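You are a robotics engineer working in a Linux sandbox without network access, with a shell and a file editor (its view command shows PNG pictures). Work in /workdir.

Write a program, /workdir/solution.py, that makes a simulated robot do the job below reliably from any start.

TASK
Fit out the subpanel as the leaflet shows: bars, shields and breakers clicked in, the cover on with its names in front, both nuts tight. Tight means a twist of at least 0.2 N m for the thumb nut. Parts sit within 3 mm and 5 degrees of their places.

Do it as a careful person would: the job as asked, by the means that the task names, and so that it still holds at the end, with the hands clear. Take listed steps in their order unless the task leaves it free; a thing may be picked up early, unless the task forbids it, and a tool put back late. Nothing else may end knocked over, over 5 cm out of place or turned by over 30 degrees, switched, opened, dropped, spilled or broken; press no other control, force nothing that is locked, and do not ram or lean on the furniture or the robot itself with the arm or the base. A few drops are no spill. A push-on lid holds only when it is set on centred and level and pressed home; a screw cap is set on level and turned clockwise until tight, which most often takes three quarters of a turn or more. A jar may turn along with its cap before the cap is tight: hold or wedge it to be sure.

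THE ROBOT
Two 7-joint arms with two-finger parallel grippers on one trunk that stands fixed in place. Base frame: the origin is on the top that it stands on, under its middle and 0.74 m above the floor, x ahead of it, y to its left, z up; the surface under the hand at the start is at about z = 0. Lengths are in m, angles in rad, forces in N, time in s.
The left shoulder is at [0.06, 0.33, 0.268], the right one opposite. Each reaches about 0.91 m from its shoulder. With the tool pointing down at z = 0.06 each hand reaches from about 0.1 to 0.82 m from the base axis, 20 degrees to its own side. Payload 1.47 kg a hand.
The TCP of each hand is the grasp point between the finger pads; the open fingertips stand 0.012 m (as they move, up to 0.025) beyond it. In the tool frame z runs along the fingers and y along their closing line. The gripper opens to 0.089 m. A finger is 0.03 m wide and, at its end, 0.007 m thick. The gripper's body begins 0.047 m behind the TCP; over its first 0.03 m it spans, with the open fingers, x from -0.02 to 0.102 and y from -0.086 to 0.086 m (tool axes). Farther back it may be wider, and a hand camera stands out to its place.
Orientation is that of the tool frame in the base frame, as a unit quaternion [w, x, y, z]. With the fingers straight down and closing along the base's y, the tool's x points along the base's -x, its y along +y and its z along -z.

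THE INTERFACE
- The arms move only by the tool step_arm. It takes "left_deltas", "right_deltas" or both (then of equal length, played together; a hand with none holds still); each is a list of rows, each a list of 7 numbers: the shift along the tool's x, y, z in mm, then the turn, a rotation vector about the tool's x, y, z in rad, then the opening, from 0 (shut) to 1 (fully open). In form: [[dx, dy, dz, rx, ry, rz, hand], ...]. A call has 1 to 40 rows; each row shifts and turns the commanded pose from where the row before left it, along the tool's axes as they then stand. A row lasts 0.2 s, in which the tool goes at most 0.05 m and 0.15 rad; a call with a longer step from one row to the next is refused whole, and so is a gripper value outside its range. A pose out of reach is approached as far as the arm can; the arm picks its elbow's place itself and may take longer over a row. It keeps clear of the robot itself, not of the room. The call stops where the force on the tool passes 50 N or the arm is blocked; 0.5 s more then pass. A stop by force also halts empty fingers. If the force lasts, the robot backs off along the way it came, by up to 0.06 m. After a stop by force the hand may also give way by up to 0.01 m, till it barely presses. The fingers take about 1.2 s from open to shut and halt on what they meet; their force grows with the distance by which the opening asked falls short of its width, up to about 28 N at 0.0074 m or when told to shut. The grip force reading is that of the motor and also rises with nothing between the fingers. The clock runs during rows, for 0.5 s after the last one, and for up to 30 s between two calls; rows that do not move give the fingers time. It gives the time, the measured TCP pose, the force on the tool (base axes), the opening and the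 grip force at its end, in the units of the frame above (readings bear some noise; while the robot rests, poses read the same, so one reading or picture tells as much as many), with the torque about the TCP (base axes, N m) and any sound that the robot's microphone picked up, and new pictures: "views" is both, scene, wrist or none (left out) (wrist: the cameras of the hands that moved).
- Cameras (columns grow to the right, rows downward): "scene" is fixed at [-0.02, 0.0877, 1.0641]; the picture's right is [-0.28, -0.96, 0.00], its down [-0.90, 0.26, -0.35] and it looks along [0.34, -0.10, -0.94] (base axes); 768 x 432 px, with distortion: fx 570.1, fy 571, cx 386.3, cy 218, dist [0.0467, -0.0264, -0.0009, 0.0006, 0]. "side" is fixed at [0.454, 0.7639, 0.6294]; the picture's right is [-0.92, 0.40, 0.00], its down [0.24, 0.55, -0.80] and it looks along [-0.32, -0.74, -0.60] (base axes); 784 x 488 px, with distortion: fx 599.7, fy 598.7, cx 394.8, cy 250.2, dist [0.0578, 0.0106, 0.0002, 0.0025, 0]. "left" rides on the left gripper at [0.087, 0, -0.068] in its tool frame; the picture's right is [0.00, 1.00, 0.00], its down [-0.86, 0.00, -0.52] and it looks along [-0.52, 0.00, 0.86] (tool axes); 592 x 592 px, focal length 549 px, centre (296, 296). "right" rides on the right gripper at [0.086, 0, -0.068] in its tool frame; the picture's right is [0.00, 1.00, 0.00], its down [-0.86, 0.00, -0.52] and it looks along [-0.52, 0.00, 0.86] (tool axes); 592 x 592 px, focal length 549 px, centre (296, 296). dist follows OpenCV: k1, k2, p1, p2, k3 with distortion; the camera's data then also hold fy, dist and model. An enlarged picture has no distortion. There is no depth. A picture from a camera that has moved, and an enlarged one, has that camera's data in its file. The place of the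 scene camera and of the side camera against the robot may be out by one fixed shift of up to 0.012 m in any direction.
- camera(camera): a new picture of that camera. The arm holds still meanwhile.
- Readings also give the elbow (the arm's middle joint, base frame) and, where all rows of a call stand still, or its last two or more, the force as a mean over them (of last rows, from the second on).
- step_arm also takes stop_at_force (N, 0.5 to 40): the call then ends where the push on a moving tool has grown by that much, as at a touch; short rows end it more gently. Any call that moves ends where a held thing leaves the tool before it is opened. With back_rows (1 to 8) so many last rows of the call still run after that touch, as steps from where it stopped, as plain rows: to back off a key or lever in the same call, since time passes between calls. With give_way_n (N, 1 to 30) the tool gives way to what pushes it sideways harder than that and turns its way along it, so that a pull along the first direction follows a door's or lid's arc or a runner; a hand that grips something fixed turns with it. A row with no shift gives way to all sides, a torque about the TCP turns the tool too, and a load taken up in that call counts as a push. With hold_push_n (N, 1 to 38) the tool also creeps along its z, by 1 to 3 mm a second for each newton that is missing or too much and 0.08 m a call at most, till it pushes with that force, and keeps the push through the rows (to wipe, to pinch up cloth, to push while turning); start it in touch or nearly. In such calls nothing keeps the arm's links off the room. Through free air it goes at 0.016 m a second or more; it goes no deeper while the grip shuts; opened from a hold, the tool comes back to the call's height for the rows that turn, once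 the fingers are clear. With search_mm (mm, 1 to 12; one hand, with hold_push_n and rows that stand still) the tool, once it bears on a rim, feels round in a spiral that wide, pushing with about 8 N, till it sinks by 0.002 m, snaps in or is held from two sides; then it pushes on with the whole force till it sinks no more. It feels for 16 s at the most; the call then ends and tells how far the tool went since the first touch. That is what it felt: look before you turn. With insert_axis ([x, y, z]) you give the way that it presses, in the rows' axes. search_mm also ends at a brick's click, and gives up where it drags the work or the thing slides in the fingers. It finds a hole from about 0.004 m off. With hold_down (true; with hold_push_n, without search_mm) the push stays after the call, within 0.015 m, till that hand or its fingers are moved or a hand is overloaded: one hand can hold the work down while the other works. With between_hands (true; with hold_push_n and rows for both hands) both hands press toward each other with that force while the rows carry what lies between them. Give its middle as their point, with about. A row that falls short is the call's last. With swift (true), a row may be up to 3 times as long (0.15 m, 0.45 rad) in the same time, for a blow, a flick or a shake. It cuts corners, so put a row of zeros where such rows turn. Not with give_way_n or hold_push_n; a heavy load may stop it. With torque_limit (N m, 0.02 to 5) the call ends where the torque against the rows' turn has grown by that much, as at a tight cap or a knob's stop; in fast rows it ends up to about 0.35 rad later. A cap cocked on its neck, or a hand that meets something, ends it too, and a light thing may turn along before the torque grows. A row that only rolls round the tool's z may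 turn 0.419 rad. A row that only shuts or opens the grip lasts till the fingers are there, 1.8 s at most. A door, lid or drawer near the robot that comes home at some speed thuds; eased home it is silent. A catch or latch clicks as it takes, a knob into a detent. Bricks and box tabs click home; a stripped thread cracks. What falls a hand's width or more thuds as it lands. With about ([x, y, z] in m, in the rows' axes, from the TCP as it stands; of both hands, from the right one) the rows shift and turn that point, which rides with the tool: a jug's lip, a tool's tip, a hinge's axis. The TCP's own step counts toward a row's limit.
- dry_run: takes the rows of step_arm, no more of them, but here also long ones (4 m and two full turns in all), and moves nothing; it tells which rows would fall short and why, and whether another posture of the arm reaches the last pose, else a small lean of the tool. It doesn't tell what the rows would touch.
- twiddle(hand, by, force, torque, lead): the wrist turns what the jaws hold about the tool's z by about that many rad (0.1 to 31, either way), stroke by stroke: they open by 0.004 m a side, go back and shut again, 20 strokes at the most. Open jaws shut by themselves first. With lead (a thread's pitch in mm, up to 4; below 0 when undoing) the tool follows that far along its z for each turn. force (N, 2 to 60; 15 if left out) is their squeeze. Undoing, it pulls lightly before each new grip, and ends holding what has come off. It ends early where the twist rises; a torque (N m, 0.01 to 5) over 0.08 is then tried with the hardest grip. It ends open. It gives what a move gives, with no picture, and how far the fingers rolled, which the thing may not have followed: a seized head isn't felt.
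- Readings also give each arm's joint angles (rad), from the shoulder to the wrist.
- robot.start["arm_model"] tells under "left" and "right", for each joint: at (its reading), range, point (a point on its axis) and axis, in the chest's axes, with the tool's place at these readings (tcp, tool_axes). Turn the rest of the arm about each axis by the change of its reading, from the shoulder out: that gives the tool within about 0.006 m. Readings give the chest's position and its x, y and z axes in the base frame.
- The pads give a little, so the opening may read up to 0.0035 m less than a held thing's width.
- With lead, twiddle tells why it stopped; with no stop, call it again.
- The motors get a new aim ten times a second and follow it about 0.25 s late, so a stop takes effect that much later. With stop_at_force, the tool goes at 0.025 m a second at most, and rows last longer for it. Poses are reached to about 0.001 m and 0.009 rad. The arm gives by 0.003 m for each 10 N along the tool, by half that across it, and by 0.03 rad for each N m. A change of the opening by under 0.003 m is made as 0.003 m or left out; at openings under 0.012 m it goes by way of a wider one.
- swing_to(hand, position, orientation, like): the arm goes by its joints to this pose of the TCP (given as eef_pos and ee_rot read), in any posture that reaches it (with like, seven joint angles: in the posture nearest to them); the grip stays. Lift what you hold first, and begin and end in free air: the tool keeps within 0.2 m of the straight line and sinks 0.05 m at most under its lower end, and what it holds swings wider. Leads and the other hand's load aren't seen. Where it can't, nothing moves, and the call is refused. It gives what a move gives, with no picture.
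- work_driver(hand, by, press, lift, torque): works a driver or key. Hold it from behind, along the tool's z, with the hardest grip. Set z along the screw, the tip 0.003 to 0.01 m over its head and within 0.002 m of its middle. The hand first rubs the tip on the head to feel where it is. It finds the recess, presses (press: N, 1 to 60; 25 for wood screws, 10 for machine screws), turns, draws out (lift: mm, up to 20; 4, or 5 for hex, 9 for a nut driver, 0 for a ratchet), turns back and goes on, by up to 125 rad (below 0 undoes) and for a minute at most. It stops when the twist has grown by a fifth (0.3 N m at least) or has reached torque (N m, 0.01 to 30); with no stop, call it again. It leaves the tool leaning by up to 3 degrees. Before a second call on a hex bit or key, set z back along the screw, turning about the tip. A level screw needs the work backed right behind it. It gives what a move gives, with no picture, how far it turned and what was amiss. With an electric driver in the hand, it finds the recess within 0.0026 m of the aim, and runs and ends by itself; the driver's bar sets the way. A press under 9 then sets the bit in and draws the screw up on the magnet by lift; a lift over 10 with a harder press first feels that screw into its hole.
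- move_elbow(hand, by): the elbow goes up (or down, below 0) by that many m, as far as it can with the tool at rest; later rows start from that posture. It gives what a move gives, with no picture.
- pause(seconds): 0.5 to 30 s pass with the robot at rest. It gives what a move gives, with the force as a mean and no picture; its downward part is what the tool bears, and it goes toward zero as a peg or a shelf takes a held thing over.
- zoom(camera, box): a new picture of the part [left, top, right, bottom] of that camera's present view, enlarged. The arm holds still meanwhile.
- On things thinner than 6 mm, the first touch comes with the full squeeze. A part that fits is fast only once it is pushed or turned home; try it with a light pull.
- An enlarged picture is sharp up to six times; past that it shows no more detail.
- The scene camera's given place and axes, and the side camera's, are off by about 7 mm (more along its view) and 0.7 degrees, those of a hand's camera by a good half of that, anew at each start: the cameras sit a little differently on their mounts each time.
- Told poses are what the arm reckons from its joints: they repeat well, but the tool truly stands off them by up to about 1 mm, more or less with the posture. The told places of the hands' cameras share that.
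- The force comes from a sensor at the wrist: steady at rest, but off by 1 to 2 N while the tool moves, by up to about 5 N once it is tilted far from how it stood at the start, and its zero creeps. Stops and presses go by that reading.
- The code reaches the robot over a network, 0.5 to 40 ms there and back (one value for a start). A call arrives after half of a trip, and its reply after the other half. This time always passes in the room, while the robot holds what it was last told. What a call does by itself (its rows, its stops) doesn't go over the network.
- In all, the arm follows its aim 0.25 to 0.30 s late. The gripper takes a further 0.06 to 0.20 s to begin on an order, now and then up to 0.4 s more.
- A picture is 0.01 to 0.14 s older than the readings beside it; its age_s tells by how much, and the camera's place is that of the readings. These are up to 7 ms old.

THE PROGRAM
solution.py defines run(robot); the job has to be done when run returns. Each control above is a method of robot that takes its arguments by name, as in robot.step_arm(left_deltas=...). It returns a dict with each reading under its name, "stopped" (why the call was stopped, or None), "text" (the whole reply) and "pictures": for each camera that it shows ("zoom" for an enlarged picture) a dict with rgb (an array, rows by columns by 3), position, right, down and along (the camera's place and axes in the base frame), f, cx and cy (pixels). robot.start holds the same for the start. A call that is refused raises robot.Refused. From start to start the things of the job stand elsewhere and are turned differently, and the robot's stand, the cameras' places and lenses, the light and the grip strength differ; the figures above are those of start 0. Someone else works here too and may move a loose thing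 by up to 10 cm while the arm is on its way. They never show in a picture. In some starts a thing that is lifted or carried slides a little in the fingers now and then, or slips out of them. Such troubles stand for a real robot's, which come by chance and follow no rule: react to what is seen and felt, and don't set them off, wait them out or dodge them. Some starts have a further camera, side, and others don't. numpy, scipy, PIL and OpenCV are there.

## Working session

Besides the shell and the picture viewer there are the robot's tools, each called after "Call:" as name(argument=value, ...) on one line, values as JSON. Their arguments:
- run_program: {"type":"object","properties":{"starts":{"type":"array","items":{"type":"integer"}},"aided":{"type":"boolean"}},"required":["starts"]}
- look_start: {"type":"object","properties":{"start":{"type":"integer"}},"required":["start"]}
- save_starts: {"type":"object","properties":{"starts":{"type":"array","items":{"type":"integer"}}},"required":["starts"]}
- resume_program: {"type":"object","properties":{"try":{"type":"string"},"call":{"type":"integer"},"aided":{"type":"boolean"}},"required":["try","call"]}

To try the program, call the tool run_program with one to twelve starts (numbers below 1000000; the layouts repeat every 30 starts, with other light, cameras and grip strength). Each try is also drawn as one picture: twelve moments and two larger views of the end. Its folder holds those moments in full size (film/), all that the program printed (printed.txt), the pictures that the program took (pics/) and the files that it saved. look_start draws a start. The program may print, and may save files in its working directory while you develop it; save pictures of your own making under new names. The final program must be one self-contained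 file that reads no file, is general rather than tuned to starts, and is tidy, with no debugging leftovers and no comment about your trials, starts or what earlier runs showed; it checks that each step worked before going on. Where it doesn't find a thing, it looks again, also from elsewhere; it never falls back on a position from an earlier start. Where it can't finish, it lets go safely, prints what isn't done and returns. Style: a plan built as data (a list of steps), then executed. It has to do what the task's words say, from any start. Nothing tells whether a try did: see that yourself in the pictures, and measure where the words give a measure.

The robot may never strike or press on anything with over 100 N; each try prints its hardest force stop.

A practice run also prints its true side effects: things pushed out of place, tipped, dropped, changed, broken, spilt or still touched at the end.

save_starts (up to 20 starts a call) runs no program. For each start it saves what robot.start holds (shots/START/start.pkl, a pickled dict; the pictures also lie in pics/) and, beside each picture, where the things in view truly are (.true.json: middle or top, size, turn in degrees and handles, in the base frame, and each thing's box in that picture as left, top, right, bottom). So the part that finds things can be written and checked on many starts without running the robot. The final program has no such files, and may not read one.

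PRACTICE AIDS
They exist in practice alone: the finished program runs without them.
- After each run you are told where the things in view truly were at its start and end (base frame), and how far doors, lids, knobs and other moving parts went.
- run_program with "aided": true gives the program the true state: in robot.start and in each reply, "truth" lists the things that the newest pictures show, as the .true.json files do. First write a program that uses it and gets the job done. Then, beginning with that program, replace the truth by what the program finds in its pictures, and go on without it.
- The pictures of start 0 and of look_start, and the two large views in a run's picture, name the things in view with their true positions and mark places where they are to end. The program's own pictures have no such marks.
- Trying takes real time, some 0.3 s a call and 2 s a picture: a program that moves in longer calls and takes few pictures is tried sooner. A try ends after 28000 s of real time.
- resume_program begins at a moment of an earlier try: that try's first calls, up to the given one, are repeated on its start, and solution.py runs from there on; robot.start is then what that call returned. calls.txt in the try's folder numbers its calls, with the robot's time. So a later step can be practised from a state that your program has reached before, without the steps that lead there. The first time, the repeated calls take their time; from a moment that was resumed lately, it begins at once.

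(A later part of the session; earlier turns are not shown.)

```bash
cd /workdir && cat src/d_motion.py src/e_bench.py
```

```text
# ---------------------------------------------------------------- arms

FULL_OPENING = 88.9


class Chain:
    """The kinematics of one arm, for many poses at once."""

    def __init__(self, model, chest):
        self.at = np.array(model["at"])
        self.low, self.high = np.array(model["range"]).T
        self.axes = unit(np.array(model["axis"]))
        self.points = (np.array(model["point"]) + chest) * 1000
        self.tool = shift(*(np.array(model["tcp"]) + chest) * 1000)
        self.tool[:3, :3] = Rotation.from_matrix(np.array(model["tool_axes"]).T).as_matrix()
        self.shoulder = self.points[0]
        self.sense = np.sign(self.axes[0, 2])

    def forward(self, joints):
        """The tool's poses and the Jacobians."""
        link = np.tile(np.eye(4), (len(joints), 1, 1))
        axes, points = [], []
        for axis, point, angles in zip(self.axes, self.points, (joints - self.at).T):
            axes.append(link[:, :3, :3] @ axis)
            points.append(link[:, :3, :3] @ point + link[:, :3, 3])
            hinge = np.tile(np.eye(4), (len(joints), 1, 1))
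            hinge[:, :3, :3] = Rotation.from_rotvec(np.outer(angles, axis)).as_matrix()
            hinge[:, :3, 3] = point - hinge[:, :3, :3] @ point
            link = link @ hinge
        tools, axes = link @ self.tool, np.stack(axes, 1)
        levers = tools[:, None, :3, 3] - np.stack(points, 1)
        return tools, np.concatenate([np.cross(axes, levers), axes], 2).transpose(0, 2, 1)

    def bearing(self, tool):
        """The direction from the shoulder to the wrist, seen from above."""
        wrist = apply(tool, (0, 0, -247)) - self.shoulder
        return np.arctan2(wrist[1], wrist[0])

    def attitude(self, tool, roll=0.0):
        """The tool's lean and its heading, wound as the wrist is when rolled by about roll."""
        lean = swing(-Z, tool[:3, 2])
        ahead = -(turn(-lean) @ tool)[:3, 0]
        expected = np.pi + self.bearing(tool) - self.sense * roll
        return lean, expected + wrap(np.arctan2(ahead[1], ahead[0]) - expected)

    def solve(self, tools):
        """Easy postures for these poses, and how strained they are (infinite out of reach)."""
        tools = np.array(tools)
        joints = np.tile([0.0, -0.3, 0.0, 2.2, 0.0, 1.2, 0.0], (len(tools), 1))
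        for row, tool in zip(joints, tools):
            row[0] = self.sense * self.bearing(tool)
            row[6] = self.sense * (np.pi + self.bearing(tool) - self.attitude(tool)[1])
        scale = np.array([1, 1, 1, 250, 250, 250.0])
        ease = np.array([0, 0, 1, 0, 0.4, 0, 0])
        slack = np.array([0.3, 0.5, 0.3, 0.15, 0.3, 0.3, 0.3])
        for _ in range(25):
            reached, jacobians = self.forward(joints)
            miss = np.c_[tools[:, :3, 3] - reached[:, :3, 3],
                         turn_of(tools @ inverse(reached))] * scale
            jacobians = jacobians * scale[:, None]
            over = joints - np.clip(joints, self.low + slack, self.high - slack)
            stiffness = 0.5 + ease + 30 * (over != 0)
            normal = jacobians.transpose(0, 2, 1) @ jacobians + stiffness[:, None] * np.eye(7)
            pull = np.einsum("nij,ni->nj", jacobians, miss) - ease * joints - 30 * over
            step = np.linalg.solve(normal, pull[..., None])[..., 0]
            joints += step / np.maximum(1, np.abs(step).max(1, keepdims=True) / 0.4)
        strain = (ease * joints ** 2).sum(1) + 2 * ((over / slack) ** 2).sum(1)
        strain += 0.05 * joints[:, 6] ** 2 + 2 * ramp(joints[:, 3], 1.2, 0.7) ** 2
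        good = (norm(miss, axis=1) < 1) & (np.abs(over) < 0.75 * slack).all(1)
        return joints, np.where(good & (joints[:, 3] > 0.7), strain, np.inf)


class Arm:
    """One arm with its gripper and camera."""

    def __init__(self, robot, side):
        self.robot, self.side, self.reply = robot, side, robot.start
        self.chain = Chain(robot.start["arm_model"][side], robot.start["chest position"])
        self.asked = self.opening
        self.mount = np.eye(4)
        self.sign = np.sign(self.chain.shoulder[1])
        self.load = self.grip = None
        self.clicked = False

    def reading(self, name):
        return np.array(self.reply[f"{self.side}_{name}"], float)

    @property
    def pose(self):
        pose = shift(*self.reading("eef_pos") * 1000)
        pose[:3, :3] = Rotation.from_quat(np.roll(self.reading("ee_rot"), -1)).as_matrix()
        return pose

    @property
    def opening(self):
        return float(self.reading("opening")) * 1000

    @property
    def joints(self):
        return self.reading("joint angles")

    @property
    def solid(self):
        return hand_shape(round(self.opening)), self.pose

    def call(self, control, **arguments):
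        """Runs one of the robot's controls; tells why it was stopped, if it was."""
        try:
            self.reply = control(**arguments)
        except self.robot.Refused as refusal:
            return f"refused: {refusal}"
        self.clicked |= any(sound in str(self.reply.get("heard")) for sound in ("snap", "click"))
        return self.reply["stopped"]

    def look(self):
        picture = self.robot.camera(camera=self.side)["pictures"][self.side]
        return View(picture, self.mount, [self.solid])

    def path(self, goals, stride=35.0, twist=0.13):
        """Poses a row apart through the goals, turning the way that the wrist has room for."""
        poses, joints = [self.pose], self.joints
        lean, heading = self.chain.attitude(poses[0], joints[6] + joints[4] * np.cos(joints[5]))
        for goal in goals:
            origin = poses[-1][:3, 3]
            new_lean, new_heading = self.chain.attitude(goal)
            way = goal[:3, 3] - origin
            if abs(wrap(new_heading - heading)) < 0.3 and norm(way[:2]) < 60:
                new_heading = heading + wrap(new_heading - heading)
            angle = norm(new_lean - lean) + abs(new_heading - heading)
            count = int(max(norm(way) / stride, angle / twist)) + 1
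            poses += [shift(*(origin + share * way)) @ turn(lean + share * (new_lean - lean))
                      @ turn(Z * (heading + share * (new_heading - heading))) @ DOWN
                      for share in np.arange(1, count + 1) / count]
            lean, heading = new_lean, new_heading
        return poses

    def rows(self, poses):
        steps = [inverse(start) @ end for start, end in zip(poses, poses[1:])]
        hand = np.clip(self.asked / FULL_OPENING, 0, 1)
        return [np.r_[step[:3, 3], turn_of(step), hand].tolist() for step in steps]

    def play(self, rows, **options):
        for first in range(0, len(rows), 40):
            deltas = {f"{self.side}_deltas": rows[first:first + 40]}
            stopped = self.call(self.robot.step_arm, **deltas, **options)
            if stopped:
                return stopped
        return None

    def move(self, *goals, stride=35.0, **options):
        return self.play(self.rows(self.path(goals, stride)), **options)

    def open_to(self, opening):
        if opening != self.asked:
            self.asked = opening
            self.play(self.rows([np.eye(4)] * 2))

    def push_down(self, force, rows, **options):
        return self.play(self.rows([np.eye(4)] * (rows + 1)), hold_push_n=force,
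                         insert_axis=(-self.pose[2, :3]).tolist(), **options)

    def swing_to(self, goal, joints):
        attitude = np.roll(Rotation.from_matrix(goal[:3, :3]).as_quat(), 1)
        return self.call(self.robot.swing_to, hand=self.side, like=joints.tolist(),
                         position=(goal[:3, 3] / 1000).tolist(), orientation=attitude.tolist())


LENS = shift(86.5, 0, -68.3) @ turn(Y * -31.1 * DEG)


def viewpoint(target, distance, heading, slant):
    """The tool pose from which the hand camera sees the target, slant off the vertical."""
    return (shift(*target) @ turn(Z * heading) @ turn(Y * -slant) @ DOWN
            @ shift(z=-distance) @ inverse(LENS))


# ---------------------------------------------------------------- the bench

GAP, STANDOFF = 7.0, 70.0
APPROACH = [shift(z=-back) for back in (0, 20, 45, STANDOFF)]
SHOULDER_SHAPE = Shape([disc(240, -50, 60, "white")], 7.0)


class Thing:
    """A thing on the bench; the pose of a lost one is where it was last known to be."""

    def __init__(self, kind, pose):
        self.kind, self.pose, self.lost = kind, pose, False

    @property
    def shape(self):
        return self.kind.shape

    @property
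    def points(self):
        return apply(self.pose, self.shape.skin)

    @property
    def middle(self):
        return apply(self.pose, self.shape.middle)

    def attach(self, part, seat):
        """Makes a fitted part one with this thing."""
        prisms = self.shape.prisms + [prism.moved(seat) for prism in part.shape.prisms]
        self.kind = self.kind._replace(shape=Shape(prisms, self.shape.spacing))


def hand_clearance(tool, opening, points, floor=-np.inf):
    """The room round the hand; the farther from the fingertips, the more is kept in reserve."""
    hand = hand_shape(round(opening))
    near, distances = hand.near(tool, points, 25)
    heights = hand.skin @ tool[2, :3] + tool[2, 3] - floor
    behind = np.minimum(np.r_[near[:, 2], hand.skin[:, 2]], 0)
    return min((np.r_[distances, heights] + 0.06 * behind).min(), 25)


def crowding(tool, width, points, floor=-np.inf, ways=APPROACH):
    """The cost of the room to grip or let go at a tool pose and to move these ways from it."""
    room = hand_clearance(tool, width, points, floor)
    for way in ways:
        if room > 0.7:
            room = min(room, hand_clearance(tool @ way, width + GAP * (width > 0), points, floor))
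    return 2 / room if room > 0.7 else np.inf


def easiest(arm, tools, width, points, floor, ways=APPROACH):
    """The cost and the index of the best of some tool poses; the cost is infinite if none does."""
    tools = np.array(tools)
    chosen, best = np.flatnonzero(tools[:, 2, 2] < -0.3), (np.inf, 0)
    if len(chosen):
        stops = tools[chosen], tools[chosen] @ ways[-1], shift(z=STANDOFF) @ tools[chosen]
        strains = arm.chain.solve(np.concatenate(stops))[1].reshape(len(stops), -1).max(0)
        for strain, i in sorted(zip(strains, chosen)):
            if strain + 0.3 < best[0]:
                best = min(best, (strain + crowding(tools[i], width, points, floor, ways), i))
    return best


class Bench:
    """Where everything is, as far as it is known."""

    def __init__(self, arms):
        self.arms, self.things, self.views = arms, [], []
        posts = [disc(110, 0, 40, "dark"), disc(70, 0, 600, "dark"),
                 block(120, 60, 0, 130, "dark", 50)]
        for arm in arms:
            x, y, height = arm.chain.shoulder
            posts += [disc(148, 0, 45, "white", x, y), disc(136, 45, 90, "white", x, y),
                      disc(120, 90, height + 60, "white", x, y)]
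        self.posts = Shape(posts, 5.0)
        self.fixtures = self.posts.skin

    def all(self, kind):
        return [thing for thing in self.things if thing.kind.name == kind.name]

    @property
    def box(self):
        return self.all(BOX)[0]

    @property
    def lost(self):
        return [thing for thing in self.things if thing.lost]

    def other(self, arm):
        return self.arms[arm is self.arms[0]]

    def solids(self, *without):
        return [(thing.shape, thing.pose) for thing in self.things
                if not thing.lost and thing not in without]

    def points(self, arm, *without):
        """Points on all that an arm has to keep clear of, but for the other hand."""
        return np.vstack([self.fixtures, SHOULDER_SHAPE.skin + self.other(arm).chain.shoulder]
                         + [apply(pose, shape.skin) for shape, pose in self.solids(*without)])

    def best_tool(self, arm, thing, grip, pose, ways=APPROACH):
        """The cost and the tool pose of the easiest way to hold a thing at a pose with a grip."""
        tools = [pose @ twin @ grip.tool for twin in thing.kind.twins]
        if min(tool[2, 2] for tool in tools) > -0.3:
            return np.inf, None
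        floor = min(apply(pose, thing.shape.skin)[:, 2].min(), BOARD)
        cost, index = easiest(arm, tools, grip.width, self.points(arm, thing), floor, ways)
        return cost, tools[index]

    def room_along(self, arm, tools, points):
        """The least room round the hand and its load at each of these tool poses."""
        floor = 100 if self.lost else BOARD
        for tool in tools:
            room = hand_clearance(tool, arm.opening, points, floor)
            if arm.load:
                pose = tool @ inverse(arm.grip.tool)
                room = min(arm.load.shape.near(pose, points, 25)[1].min(initial=room),
                           apply(pose, arm.load.shape.skin)[:, 2].min() - floor)
            yield room

    def overlap(self, shape, pose):
        """The share of a shape's surface that would lie inside known things."""
        points = apply(pose, shape.skin)
        inside = sum((solid.near(at, points, 0)[1] < -1.5).sum() for solid, at in self.solids())
        return inside / len(points)

    def sightings(self, views, kind, count):
        """The matches for a kind of thing in some views, the best first."""
        solids, found = self.solids() + [(self.posts, np.eye(4))], []
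        for view in views:
            for spot in likely_spots(view, kind, solids, count + 2):
                if any(norm((apply(old.pose, kind.shape.middle) - spot)[:2]) < 0.8 * kind.shape.radius
                       for old in found if merit(old) > 1.2):
                    continue
                for first in search(view, kind, spot, 0.8 * kind.shape.radius, solids):
                    above = apply(first.pose, kind.shape.skin[::7]) + 3 * Z
                    showing = [other for other in views
                               if other is view or other.sees(above, solids).mean() > 0.7]
                    if merit(first) > 0.8:
                        found.append(examine(showing, kind, first.pose, slack(2, 4, 0.5, 1.5), solids))
        return sorted(found, key=merit, reverse=True)

    def spot_lost(self, views, things):
        """Looks for these things in some views, as far as they are lost."""
        for name, count in Counter(thing.kind.name for thing in things if thing.lost).items():
            wanted = [thing for thing in things if thing.lost and thing.kind.name == name]
            kind = wanted[0].kind
            for seen in self.sightings(views, kind, count):
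                taken = any(norm(apply(seen.pose, kind.shape.middle) - other.middle) < 15
                            for other in self.all(kind) if not other.lost)
                if (wanted and not taken and seen.colour > 0.35 and merit(seen) > 1.05
                        and self.overlap(kind.shape, seen.pose) < 0.1):
                    thing = wanted.pop()
                    thing.pose, thing.lost = seen.pose, False

    def free_spots(self, arm, thing):
        """Places on bare, even wood with room for a thing, the handiest first."""
        spots = lattice(range(100, 500, 20), range(-660, 660, 20), 0)
        room = cKDTree(self.points(arm, thing)[:, :2]).query(spots[:, :2])[0] - thing.shape.radius
        reach = norm((spots - arm.chain.shoulder)[:, :2], axis=1)
        costs = (norm(spots - thing.middle, axis=1) + 300 * ramp(room, 60, 15)
                 + 300 * ramp(reach, 280, 220))
        patch = lattice(*[np.linspace(-1, 1, 15)] * 2, 0)
        patch = patch[norm(patch, axis=1) < 1] * (thing.shape.radius + 8)
        given = []
        for i in np.argsort(costs):
            if room[i] < 15 or not 220 < reach[i] < 640 or any(norm(spots[i] - old) < 50
                                                               for old in given):
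                continue
            for view in self.views:
                if view.sees(spots[i] + patch).all():
                    pixels = view.project(spots[i] + patch)
                    dim, bright = np.percentile(view.sample("value", pixels), (3, 97))
                    if dim > 0.8 * bright and view.sample("foreign", pixels).mean() < 0.15:
                        given.append(spots[i])
                        yield spots[i]
                        break
```

```bash
cd /workdir && cat src/f_skills.py
```

```text
# ---------------------------------------------------------------- moving and looking

class Mover:
    """Moves the hands about the bench and keeps its picture of the bench up to date."""

    def __init__(self, robot):
        self.robot = robot
        self.arms = [Arm(robot, "left"), Arm(robot, "right")]
        self.bench = Bench(self.arms)

    def check(self, arm, stopped=None):
        """Keeps track of the load after a move, and raises Trouble if the move went wrong."""
        thing = arm.load
        if thing:
            thing.pose = arm.pose @ inverse(arm.grip.tool)
            if abs(arm.opening - arm.grip.width) > 4.5:
                thing.lost, arm.load = True, None
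                raise Trouble(f"the {thing.kind.name} is not in the fingers")
        if stopped:
            raise Trouble(f"the {arm.side} arm was stopped ({stopped})")

    def move(self, arm, *goals, **options):
        self.check(arm, arm.move(*goals, **options))

    def routes(self, arm, goal):
        """Lists of poses to swing through, the more direct ones first."""
        choices = itertools.product((0, 50, 110, 190), (0, 50, 110, 190), (0, 150))
        for rise, drop, detour in sorted(choices, key=sum):
            stops = [shift(z=rise) @ arm.pose, shift(z=drop) @ goal]
            if detour:
                heading = np.mean([arm.chain.attitude(stop)[1] for stop in stops])
                middle = (stops[0][1, 3] + stops[1][1, 3]) / 2
                stops.insert(1, shift(370, middle, 260) @ turn(Z * heading) @ DOWN)
            postures, strains = arm.chain.solve(stops)
            if not rise:
                postures[0], strains[0] = arm.joints, 0
            if np.isfinite(strains).all():
                yield stops, postures

    def travel(self, arm, goal):
        """Takes the hand through free air to a pose, rising over what is in the way."""
        hand, at = self.bench.other(arm).solid
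        points = np.vstack([self.bench.points(arm, arm.load), apply(at, hand.skin)])
        at_ends = np.array(list(self.bench.room_along(arm, [arm.pose, goal], points))) - 2

        def clear(tools, wanted):
            away = norm(np.array(tools)[:, None, :3, 3] - [arm.pose[:3, 3], goal[:3, 3]], axis=2)
            needs = (at_ends + away * wanted / 150).min(1).clip(None, wanted)
            return all(map(np.greater, self.bench.room_along(arm, tools, points), needs))

        step = step_between(arm.pose, goal)
        if norm(step[:3]) < 150 and norm(step[3:]) < 0.3 and clear(arm.path([goal], 15), 20):
            return self.move(arm, goal)
        for wanted in (20, 8):
            for stops, postures in self.routes(arm, goal):
                legs = [np.linspace(first, last, int(np.abs(last - first).max() / 0.06) + 2)
                        for first, last in zip(postures, postures[1:])]
                if (clear(arm.chain.forward(np.vstack(legs))[0], wanted)
                        and self.follow(arm, stops, postures)):
                    return None if np.allclose(stops[-1], goal) else self.move(arm, goal)
        raise Trouble(f"the {arm.side} hand has no free way")

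    def follow(self, arm, stops, postures):
        """Swings through the stops; tells whether the robot took that route."""
        if not np.allclose(stops[0], arm.pose):
            self.move(arm, stops[0])
        for stop, joints in zip(stops[1:], postures[1:]):
            stopped = arm.swing_to(stop, joints)
            if str(stopped).startswith("refused"):
                return False
            self.check(arm, stopped)
        return True

    def rise(self, arm, height):
        if arm.pose[2, 3] < height - 5:
            self.move(arm, shift(z=height - arm.pose[2, 3]) @ arm.pose, stride=20)

    def park(self, arm):
        """Takes a hand out of the other's way; a load stays over the table."""
        x, y, z = (330, 470, 200) if arm.load else (140, 590, 290)
        rest = shift(x, arm.sign * y, z) @ turn(Z * (180 + arm.sign * 60) * DEG) @ DOWN
        if norm(step_between(arm.pose, rest)) > 20:
            self.travel(arm, rest)

    def observe(self, arm, target, distance, slant, bearings):
        """Views of a target from as many of these bearings, in degrees, as the arm can take."""
        self.park(self.bench.other(arm))
        if not arm.load:
            arm.open_to(FULL_OPENING)
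        facing = np.pi + arm.chain.bearing(shift(*target) @ DOWN)
        for bearing in bearings:
            tool = viewpoint(target, distance, facing + arm.sign * bearing * DEG, slant * DEG)
            if (np.isfinite(arm.chain.solve([tool])[1][0])
                    and min(self.bench.room_along(arm, [tool], self.bench.points(arm, arm.load))) > 15):
                self.travel(arm, tool)
                yield arm.look()

    def scout(self, target):
        """The free arm that is nearest to a target."""
        return min(self.arms, key=lambda arm: (bool(arm.load), norm(target - arm.chain.shoulder)))

    def hunt(self, things):
        """Looks for lost things, first where they were last known to be, then everywhere."""
        tried, views = [], []
        sweep = [np.array([x, y, 0.0]) for x in (300, 120) for y in (0, 260, -260, 500, -500)]
        while any(thing.lost for thing in things):
            hints = [np.r_[thing.middle[:2], 0] for thing in things if thing.lost]
            targets = [target for target in hints + sorted(sweep, key=lambda at: norm(at - hints[0]))
                       if all(norm(target - old) > 60 for old in tried)]
            if not targets:
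                names = ", ".join(thing.kind.name for thing in things if thing.lost)
                raise Trouble(f"not found: {names}")
            tried.append(targets[0])
            looks = self.observe(self.scout(targets[0]), targets[0], 430, 12, (-90, 45, 135, 0))
            fresh = list(itertools.islice(looks, 2))
            self.bench.spot_lost(fresh, things)
            views += fresh
        return views

    def expect(self, kinds, near):
        """Enters things that are yet to be found, with the place to look first."""
        things = [Thing(kind, shift(*near)) for kind in kinds]
        for thing in things:
            thing.lost = True
        self.bench.things += things
        return things

    def survey(self):
        """Finds all things, calibrates the hand cameras on the box and reads the leaflet."""
        bench = self.bench
        for arm in self.arms:
            x, _, z = arm.pose[:3, 3]
            arm.move(shift(min(0, 380 - x), 0, max(0, 300 - z)) @ arm.pose)
        box, = self.expect([BOX], (310, 20, 0))
        self.hunt([box])
        order = self.read_leaflet()
        for arm in self.arms:
            views = list(self.observe(arm, box.pose[:3, 3] + 20 * Z, 300, 25, (-135, -45, 45, 135)))
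            arm.mount, box.pose = calibrate(views, BOX_SHAPE, box.pose)
            kinds = [COVER, NEUTRAL_BAR, GROUND_BAR] if arm.sign > 0 else order + 2 * [SHIELD, NUT]
            bench.views += views + self.hunt(self.expect(kinds, (290, box.pose[1, 3] + arm.sign * 290, 0)))
        for arm in self.arms[1:]:
            bench.views += self.observe(arm, (480, box.pose[1, 3] - 330, 0), 430, 20, (-90, 90))
        bench.fixtures = np.vstack([bench.fixtures, find_cloth(bench.views, bench.solids())])
        return order

    def read_leaflet(self):
        """Finds the leaflet behind the box and reads the order of the breakers from it."""
        arm, middle = self.arms[0], self.bench.box.pose[1, 3]
        leaflet, = self.expect([LEAFLET], (570, middle, 0))
        for aside in (-70, -150, 60, -280, 200):
            self.travel(arm, viewpoint((540, middle + aside, 100), 480, -20 * DEG * 0, 40 * DEG))
            view = arm.look()
            self.bench.spot_lost([view], [leaflet])
            order = None if leaflet.lost else read_order(view, leaflet.pose)
            if order:
                return order
        raise Trouble("the leaflet could not be read")

    def sight(self, view, thing, doubt):
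        """Checks that a thing is where it should be, and notes its pose exactly."""
        screens = self.bench.solids(thing)
        seen = [examine([view], thing.kind, thing.pose @ flip, doubt, screens)
                for flip in [np.eye(4), *thing.kind.lookalikes]]
        best = max(seen, key=lambda one: merit(one) + 0.03 * (one is seen[0]))
        if best.support < 0.45:
            thing.lost = True
            raise Trouble(f"the {thing.kind.name} is not where it was")
        thing.pose = best.pose

    def sight_box(self, view):
        self.sight(view, self.bench.box, slack(1.5, 1, 0.2, 0.7))


# ---------------------------------------------------------------- handling

HAND_OVER_COST, SET_DOWN_COST = 3.0, 9.0


class Handler(Mover):
    """Takes things up and changes the grip on them until they can go to their seats."""

    def take(self, arm, thing, grip, tool):
        """Looks closely at a thing, then grips it."""
        arm.open_to(grip.width + GAP)
        self.travel(arm, tool @ shift(z=-STANDOFF))
        view, before = arm.look(), thing.pose
        view.screens.append(self.bench.other(arm).solid)
        self.sight(view, thing, slack(2, 2, 1, 3))
        change = thing.pose @ inverse(before)
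        if norm(turn_of(change)) > 0.3:
            raise Trouble(f"the {thing.kind.name} lies another way")
        self.move(arm, change @ tool @ shift(z=-45))
        self.move(arm, change @ tool, stride=4, stop_at_force=8)
        arm.open_to(0)
        arm.load, arm.grip = thing, grip._replace(tool=inverse(thing.pose) @ arm.pose)
        self.check(arm)

    def gauge(self, arm, view):
        """Measures how the load sits in the fingers; it may have slid."""
        thing, screens = arm.load, self.bench.solids(arm.load)
        seen = [examine([view], thing.kind, thing.pose,
                        slack_in(arm.pose, (slide, 0.6, slide), (1, 2 * slide, 1)), screens)
                for slide in (1.5, 5)]
        best = max(seen, key=lambda one: merit(one) + 0.03 * (one is seen[0]))
        if best.support > 0.35:
            thing.pose = best.pose
            arm.grip = arm.grip._replace(tool=inverse(best.pose) @ arm.pose)

    def let_go(self, arm):
        arm.open_to(arm.grip.width + GAP)
        arm.load = None
        self.move(arm, arm.pose @ shift(z=-STANDOFF), stride=20)

    def seat_cost(self, arm, thing, grip, seat):
        """How awkward it is to bring a thing to its seat in this grip."""
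        if grip.tool[2, 2] > -np.cos(32 * DEG):
            return np.inf
        return self.bench.best_tool(arm, thing, grip, seat)[0]

    def meetings(self, giver, thing, given, taken):
        """Poses of a thing in the air at which both hands have it, each from its own side."""
        ahead = unit(given.tool[:3, 2] - taken.tool[:3, 2])
        up = -unit(given.tool[:3, 2] + taken.tool[:3, 2] - 1e-3 * given.tool[:3, 0])
        axes = shift(*thing.shape.middle)
        axes[:3, :3] = np.stack([ahead, np.cross(up, ahead), up], 1)
        return [shift(x, giver.sign * y, 180) @ turn(Z * (heading - giver.sign * 90) * DEG)
                @ turn(Y * tilt * DEG) @ inverse(axes)
                for x, y, heading, tilt in lattice((280, 360), (0, 190), (0, -35, 35), (0, -15, 15))]

    def plan_hand_over(self, giver, thing, given, seat):
        """The cost, the other hand's grip and the thing's pose for a hand-over."""
        taker, best = self.bench.other(giver), (np.inf, None, None)
        in_the_way = apply(given.tool, hand_shape(round(given.width + GAP)).skin)
        for taken in thing.kind.grips:
            if (not taken.firm or taken.penalty >= best[0]
                    or given.tool[:3, 2] @ taken.tool[:3, 2] > 0.35):
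                continue
            cost = taken.penalty + crowding(taken.tool, taken.width, in_the_way)
            if cost < best[0]:
                cost += self.seat_cost(taker, thing, taken, seat)
            if cost >= best[0]:
                continue
            poses = np.array(self.meetings(giver, thing, given, taken))
            hands = (giver, given), (taker, taken)
            strains = sum(arm.chain.solve(poses @ grip.tool @ way)[1] / 4
                          for arm, grip in hands for way in APPROACH[::3])
            strains += ramp(norm((poses[:, :3, 3] - self.bench.box.middle)[:, :2], axis=1), 200, 120)
            for i in np.argsort(strains):
                if cost + strains[i] < best[0] and all(
                        crowding(poses[i] @ grip.tool, grip.width,
                                 self.bench.points(arm, thing), BOARD) < 0.2 for arm, grip in hands):
                    best = cost + strains[i], taken, poses[i]
        return best

    def hand_over(self, giver, taken, pose):
        thing, taker = giver.load, self.bench.other(giver)
        self.travel(giver, pose @ giver.grip.tool)
        self.gauge(giver, giver.look())
        self.take(taker, thing, taken, thing.pose @ taken.tool)
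        self.let_go(giver)
        self.park(giver)

    def set_down(self, arm):
        """Puts the load on a free spot, upright if the grip allows it."""
        thing, grip, options = arm.load, arm.grip, []
        points = self.bench.points(arm, thing)
        for rank, spot in enumerate(itertools.islice(self.bench.free_spots(arm, thing), 4)):
            for order, group in enumerate(thing.kind.stances):
                tools = [shift(*spot) @ pose @ twin @ grip.tool
                         for pose in group for twin in thing.kind.twins]
                cost, index = easiest(arm, tools, grip.width, points, 0)
                options.append((cost + 0.5 * rank + 2 * order + 2 * tools[index][2, 2], tools[index]))
        cost, tool = min(options, key=lambda option: option[0], default=(np.inf, None))
        if np.isinf(cost):
            raise Trouble(f"there is no free spot for the {thing.kind.name}")
        self.park(self.bench.other(arm))
        self.travel(arm, shift(z=STANDOFF) @ tool)
        self.move(arm, shift(z=BOARD + 4) @ tool, stride=4, stop_at_force=8)
        arm.move(shift(z=-2) @ tool, stride=0.7, stop_at_force=4)
        self.check(arm)
        self.let_go(arm)
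        self.sight(arm.look(), thing, slack(2, 2, 1, 3))

    def pick(self, kind, seat):
        """Lifts the thing of this kind that has the easiest way to the seat."""
        ways = []
        for thing, arm, grip in itertools.product(self.bench.all(kind), self.arms, kind.grips):
            cost, tool = self.bench.best_tool(arm, thing, grip, thing.pose)
            ways.append((cost + grip.penalty, arm, thing, grip, tool))
        least, best = np.inf, None
        for cost, arm, thing, grip, tool in sorted(ways, key=lambda way: way[0]):
            if cost >= least:
                break
            onward = min(SET_DOWN_COST, self.seat_cost(arm, thing, grip, seat))
            if HAND_OVER_COST < min(onward, least - cost):
                onward = min(onward, HAND_OVER_COST + self.plan_hand_over(arm, thing, grip, seat)[0])
            if cost + onward < least:
                least, best = cost + onward, (arm, thing, grip, tool)
        if best is None:
            raise Trouble(f"no grip reaches the {kind.name}")
        arm = best[0]
        self.park(self.bench.other(arm))
        self.take(*best)
        self.move(arm, shift(z=STANDOFF) @ arm.pose, stride=15)
        return arm

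    def fetch(self, kind, seat):
        """Gets a thing of this kind into a hand that can bring it to the seat."""
        for _ in range(5):
            arm = next((arm for arm in self.arms if arm.load), None) or self.pick(kind, seat)
            if np.isfinite(self.seat_cost(arm, arm.load, arm.grip, seat)):
                return arm
            cost, taken, pose = self.plan_hand_over(arm, arm.load, arm.grip, seat)
            if np.isfinite(cost):
                self.hand_over(arm, taken, pose)
            else:
                self.set_down(arm)
        raise Trouble(f"no grip on the {kind.name} reaches its seat")
```

```bash
cd /workdir && cat src/g_job.py dev/t_full.py dev/debug.py dev/build.sh
```

```text
# ---------------------------------------------------------------- fitting

SEATED, PITCH, STROKE, TIGHT = 3.2, 1.0, 2.4, 0.3


class Fitter(Handler):
    """Fits the parts into the box."""

    def seat_of(self, step):
        return self.bench.box.pose @ step.seat

    def resting(self, step):
        """The part that already lies loose in the step's seat, if there is one."""
        for thing, twin in itertools.product(self.bench.all(step.kind), step.kind.twins):
            off = step_between(self.seat_of(step) @ twin, thing.pose)
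            if (all(arm.load is not thing for arm in self.arms) and norm(off[:2]) < 3
                    and off[2] < step.proud + 4 and norm(off[3:]) < 0.15):
                return thing
        return None

    def aim(self, arm, step):
        """The tool pose that puts the load into its seat, as near to the present one as can be."""
        return min((self.seat_of(step) @ twin @ arm.grip.tool for twin in step.kind.twins),
                   key=lambda tool: norm(step_between(arm.pose, tool)[3:]))

    def lower(self, step):
        """Brings a part into its seat and keeps hold of it."""
        arm = self.fetch(step.kind, self.seat_of(step))
        thing = arm.load
        goal = self.bench.best_tool(arm, thing, arm.grip, self.seat_of(step))[1]
        self.park(self.bench.other(arm))
        if step.kind is COVER:
            aside = 2 * (self.seat_of(step) - goal)[:2, 3]
            self.travel(arm, shift(*aside, 130) @ goal)
        else:
            self.travel(arm, shift(z=STANDOFF) @ goal)
        view = arm.look()
        self.gauge(arm, view)
        self.sight_box(view)
        if np.isinf(self.seat_cost(arm, thing, arm.grip, self.seat_of(step))):
            raise Trouble(f"the {thing.kind.name} sits askew in the fingers")
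        goal, aside = self.aim(arm, step), step.aside * self.bench.box.pose[:2, 0]
        arm.clicked = False
        self.move(arm, shift(*aside, STANDOFF - 5) @ goal, stride=20)
        self.move(arm, shift(*aside, step.depth + 6) @ goal, shift(z=step.depth + 3) @ goal,
                  stride=4, stop_at_force=8)
        arm.move(shift(z=step.depth + 2) @ goal, shift(z=step.proud - 1) @ goal,
                 stride=0.7, stop_at_force=5)
        self.check(arm)
        if (arm.pose - goal)[2, 3] > step.proud + SEATED:
            arm.push_down(10, 10, search_mm=4)
            self.check(arm)
        if (arm.pose - goal)[2, 3] > step.proud + SEATED:
            raise Trouble(f"the {thing.kind.name} does not go into its seat")
        return arm

    def poke(self, thing, step):
        """Presses a part home with the tips of the shut fingers."""
        thing.pose = self.seat_of(step)
        cost, tool, arm = min(((*self.bench.best_tool(arm, thing, poke, thing.pose), arm)
                               for arm in self.arms for poke in thing.kind.pokes),
                              key=lambda way: way[0] + norm(way[2].pose[:3, 3] - thing.middle) / 200)
        if np.isinf(cost):
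            raise Trouble(f"no finger reaches the {thing.kind.name}")
        self.park(self.bench.other(arm))
        arm.open_to(0)
        self.travel(arm, shift(z=50) @ tool)
        arm.clicked = False
        arm.move(shift(z=5) @ tool, stride=4, stop_at_force=6)
        arm.push_down(38, 12, give_way_n=2)
        height = (arm.pose - tool)[2, 3]
        self.move(arm, shift(z=50) @ arm.pose, stride=20)
        if not arm.clicked or height > SEATED:
            raise Trouble(f"the {thing.kind.name} did not click")

    def click_in(self, step):
        thing = self.resting(step)
        if thing is None:
            arm = self.lower(step)
            thing = arm.load
            arm.push_down(38 if arm.grip.firm else 12, 10, give_way_n=2)
            thing.pose = self.seat_of(step)
            self.let_go(arm)
            if arm.clicked:
                return thing
        self.poke(thing, step)
        return thing

    def lay_on(self, step):
        if self.resting(step) is None:
            arm = self.lower(step)
            cover = arm.load
            self.let_go(arm)
            view = next(self.observe(arm, cover.middle, 330, 25, (0, 90, -90)))
            self.sight(view, cover, slack(2, 2, 1, 1))
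        if self.resting(step) is None:
            raise Trouble("the cover does not lie on the box")
        return self.resting(step)

    def screw_on(self, step):
        nut = self.resting(step)
        if nut is None:
            arm = self.lower(step)
            nut = arm.load
            self.let_go(arm)
        grip, home = NUT.grips[0], self.seat_of(step)
        ways = [turn(Z * share * STROKE) for share in (-0.6, -0.3, 0.3, 0.6)] + APPROACH
        cost, tool, arm = min(((*self.bench.best_tool(arm, nut, grip, nut.pose, ways), arm)
                               for arm in self.arms),
                              key=lambda way: way[0] + norm(way[2].pose[:3, 3] - nut.middle) / 1000)
        if np.isinf(cost):
            raise Trouble("no hand has room to turn the nut")
        self.park(self.bench.other(arm))
        self.take(arm, nut, grip, tool)
        arm.load = None
        arm.open_to(grip.width + GAP)
        self.run_down(arm, grip.width)
        for _ in range(4):
            stopped = arm.call(self.robot.twiddle, hand=arm.side, by=STROKE / 2, lead=PITCH,
                               torque=TIGHT)
            if stopped:
                break
        nut.pose = arm.pose @ inverse(arm.grip.tool)
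        self.move(arm, shift(z=STANDOFF) @ arm.pose, stride=20)
        self.sight(arm.look(), nut, slack(0.5, 2, 0.5, 1))
        if "rose" not in str(stopped) or (nut.pose - home)[2, 3] > 2.5:
            raise Trouble("the nut is not tight")
        return nut

    def run_down(self, arm, width):
        """Turns a nut stroke by stroke, to either side of the hand's heading, till it bears."""
        def stroke(angle, opening, lead=0.0):
            count, hand = int(abs(angle) / 0.4) + 1, opening / FULL_OPENING
            row = [0, 0, lead * angle / count / (2 * np.pi), 0, 0, angle / count, hand]
            return [[0, 0, 0, 0, 0, 0, hand]] + count * [row]

        middle = arm.pose
        arm.play(stroke(-STROKE / 2, width + GAP))
        for _ in range(12):
            if arm.play(2 * (stroke(STROKE, 0, PITCH) + stroke(-STROKE, width + GAP)),
                        torque_limit=0.12):
                break
        arm.play(stroke(float(turn_of(inverse(arm.pose) @ middle)[2]), width + GAP))

    def recover(self):
        """Gets the hands into free air and finds what was lost."""
        if all(arm.load for arm in self.arms):
            self.let_go(self.arms[0])
        for arm in self.arms:
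            if not arm.load and arm.grip and arm.asked == 0:
                arm.open_to(max(arm.opening, arm.grip.width) + GAP)
            self.rise(arm, 170)
        self.hunt(self.bench.lost)

    def carry_out(self, step, attempts=6):
        """Does a step, trying again after trouble."""
        for attempt in range(attempts):
            try:
                if attempt:
                    self.recover()
                part = step.action(self, step)
            except Trouble as trouble:
                print(f"{step.title}: {trouble}")
            else:
                self.bench.things.remove(part)
                self.bench.box.attach(part, step.seat)
                return
        raise Trouble(f"{step.title} failed {attempts} times")

    def clear_hands(self):
        """Puts down whatever is held and takes the hands away."""
        for arm in sorted(self.arms, key=lambda arm: bool(arm.load)):
            try:
                self.rise(arm, 170)
                if arm.load:
                    self.set_down(arm)
                self.park(arm)
            except Trouble as trouble:
                print(f"While clearing the {arm.side} hand: {trouble}")


# ---------------------------------------------------------------- the job

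Step = namedtuple("Step", "title action kind seat depth proud aside", defaults=(0.0, 0.0))


def make_plan(breakers):
    """The leaflet's steps. A seat is a part's final pose in the box's frame; the part enters it
    over depth, rests proud of it until it is turned, and comes down aside of its neighbour."""
    plan = [Step(f"{kind.name} in the {colour} socket", Fitter.click_in, kind,
                 shift(*SOCKETS[colour], SOCKET_FLOOR), depth=5)
            for kind, colour in ((NEUTRAL_BAR, "white"), (GROUND_BAR, "green"))]
    plan += [Step(f"shield on lug {i}", Fitter.click_in, SHIELD, shift(*at, LUG_FOOT), depth=13)
             for i, at in enumerate(LUGS, 1)]
    plan += [Step(f"{kind.name} in slot {i}", Fitter.click_in, kind,
                  shift(x, 0, SLOT_FLOOR) @ turn(Z * np.pi / 2), depth=5, aside=1.5)
             for i, (kind, x) in enumerate(zip(breakers, SLOTS), 1)]
    plan += [Step("cover on", Fitter.lay_on, COVER, shift(z=RIM), depth=18)]
    plan += [Step(f"nut {i} tight", Fitter.screw_on, NUT, shift(*at, RIM + PLATE), depth=13, proud=6)
             for i, at in enumerate(STUDS, 1)]
    return plan


def run(robot):
    fitter, plan = Fitter(robot), None
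    try:
        plan = make_plan(fitter.survey())
        while plan:
            fitter.carry_out(plan[0])
            plan.pop(0)
        print("The subpanel is fitted out.")
    except Trouble as trouble:
        print(f"Stopping: {trouble}.")
        print("Not done:", "; ".join(step.title for step in plan) if plan else "the whole job")
    finally:
        fitter.clear_hands()
NAMES={'subpanel box':'box','panel cover':'cover','lug shield':'lug shield','thumb nut':'thumb nut','neutral bar':'neutral bar','ground bar':'ground bar','fifteen amp breaker':'15 A breaker','twenty amp breaker':'20 A breaker','thirty amp breaker':'30 A breaker'}
OBS=[]; _W=[]
_print=print
def print(*a,**k):
    _print(*a,**k)
    if 'file' not in k: log('!!',*a)
def terr(name,shape,pose):
    T=[t for t in (_W[0].robot.truth or []) if NAMES.get(t['name'])==name]; c=apply(pose,shape.middle)
    if not T: return ''
    t=min(T,key=lambda t:norm(np.array(t['centre'])*1000-c)); return f"ERR {(c-np.array(t['centre'])*1000).round(1)} tilt {t['tilt']}/{np.arccos(np.clip(pose[2,2],-1,1))/DEG:.0f}"
def wrap_(cls,name,before=None,after=None):
    fn=getattr(cls,name)
    def w(self,*a,**k):
        t0=_tm.process_time(); x=before(self,*a,**k) if before else None
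        r=fn(self,*a,**k)
        if after: after(self,r,x,_tm.process_time()-t0,*a,**k)
        return r
    setattr(cls,name,w)
def _lk(s,v,x,t): v.call=s.robot.n; v.hand=[(a.opening,a.pose) for a in _W[0].arms]; OBS.append(dict(call=v.call,side=s.side,mount=s.mount,hand=v.hand,things=[(t.kind.name,t.pose,t.lost) for t in _W[0].bench.things],done=list(_DONE))); _pk.dump(OBS,open('obs.pkl','wb'))
_DONE=[]; _V=[0]
wrap_(Arm,'look',after=_lk)
wrap_(Thing,'attach',lambda s,p,seat:_DONE.append((p.kind.name,seat)))
wrap_(Mover,'__init__',after=lambda s,*a:_W.append(s))
wrap_(Fitter,'carry_out',lambda s,step:log('==',step.title,f'cpu {_tm.process_time():.0f}'))
_examine=examine
def examine(views,kind,pose,doubt,screens):
    r=_examine(views,kind,pose,doubt,screens)
    if not _V[0]: log('   fit',kind.name,fstep(step_between(pose,r.pose)),f'{r.colour:.2f}/{r.support:.2f}',terr(kind.name,kind.shape,r.pose))
    return r
def _sg(s,r,x,t,views,kind,n):
    _V[0]=0; log('   sightings',kind.name,f'{t:.1f}s',' | '.join(f"{q.colour:.2f}/{q.support:.2f} {apply(q.pose,kind.shape.middle).round().astype(int)}" for q in r[:n+3]))
wrap_(Bench,'sightings',lambda *a:_V.__setitem__(0,1),_sg)
wrap_(Bench,'spot_lost',lambda s,v,th:[t for t in th if t.lost],lambda s,r,x,t,*a:[log('   found' if not q.lost else '   still lost',q.kind.name,q.middle.round(1),terr(q.kind.name,q.shape,q.pose)) for q in x])
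wrap_(Handler,'take',lambda s,arm,th,g,tool:log('  take',arm.side,th.kind.name,th.middle.round(),'w',g.width,'dir',g.tool[:3,2].round(2),f'cpu {_tm.process_time():.0f}'))
wrap_(Handler,'hand_over',lambda s,g,t,p:log('  hand_over',fmt(p)))
wrap_(Handler,'set_down',lambda s,a:log('  set_down'))
wrap_(Mover,'survey',after=lambda s,r,x,t:log('survey',f'{t:.0f}s',[k.name[:2] for k in r],[fmt(a.mount) for a in s.arms],'cloth',len(s.bench.fixtures)-len(s.bench.posts.skin),s.bench.fixtures[len(s.bench.posts.skin):].min(0,initial=999),s.bench.fixtures[len(s.bench.posts.skin):].max(0,initial=-999)))
_run=run
def run(robot):
    try: _run(Spy(robot))
    except Exception: log(_tb.format_exc()); raise


# ---- development harness
import pickle as _pk, time as _tm, traceback as _tb
np.set_printoptions(precision=2, suppress=True, linewidth=200)
_LOG = []
def log(*a):
    with open('log.txt', 'a') as f: print(*a, file=f)
def fmt(p): return f"{p[:3,3].round(1)} r{(turn_of(p)/DEG).round(1)}"
def fstep(s): return f"{s[:3].round(2)} {(s[3:]/DEG).round(2)}"
class Spy:
    def __init__(s, r): s._r = r; s.start = r.start; s.Refused = r.Refused; s.n = 0; s.truth = r.start.get('truth')
    def __getattr__(s, name):
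        fn = getattr(s._r, name)
        def call(**kw):
            s.n += 1
            try: r = fn(**kw)
            except s.Refused as e:
                log(f'  #{s.n} {name} REFUSED', e); raise
            if r.get('truth'): s.truth = r['truth']
            opt = {k: v for k, v in kw.items() if 'deltas' not in k and k not in ('position', 'orientation', 'like', 'insert_axis')}
            side = kw.get('hand') or ('left' if 'left_deltas' in kw else 'right')
            extra = {k: str(v).split('; the commanded')[0].replace('the force on the tool changed by as much as was asked','touch') for k, v in r.items() if v and not k.startswith(('left_', 'right_', 'chest')) and 'joints allow' not in k and 'stopped in' not in k and k not in ('text', 'truth', 'pictures', 'time_s', 'taken')}
            if side + '_eef_pos' in r:
                log(f"  #{s.n} {name[:5]} {side[0]} t{r['time_s']} p{(np.array(r[side+'_eef_pos'])*1000).round(1)} F{r[side+'_force']} M{r[side+'_torque']} o{r[side+'_opening']*1000:.1f}/{r[side+'_finger_force']} q{np.array(r[side+'_joint angles'])}", opt or '', extra or '')
            else: log(f'  #{s.n} {name}', opt or '', extra or '')
            for p in r.get('pictures', {}).values(): p['call'] = s.n
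            return r
        return call
#!/bin/bash
cd /workdir; cat src/*.py > solution.py
if [ -n "$1" ]; then cat dev/debug.py dev/t_$1.py >> solution.py; fi
cat src/*.py > dev/sol.py; python3 -c "import ast;ast.parse(open('solution.py').read())"
```

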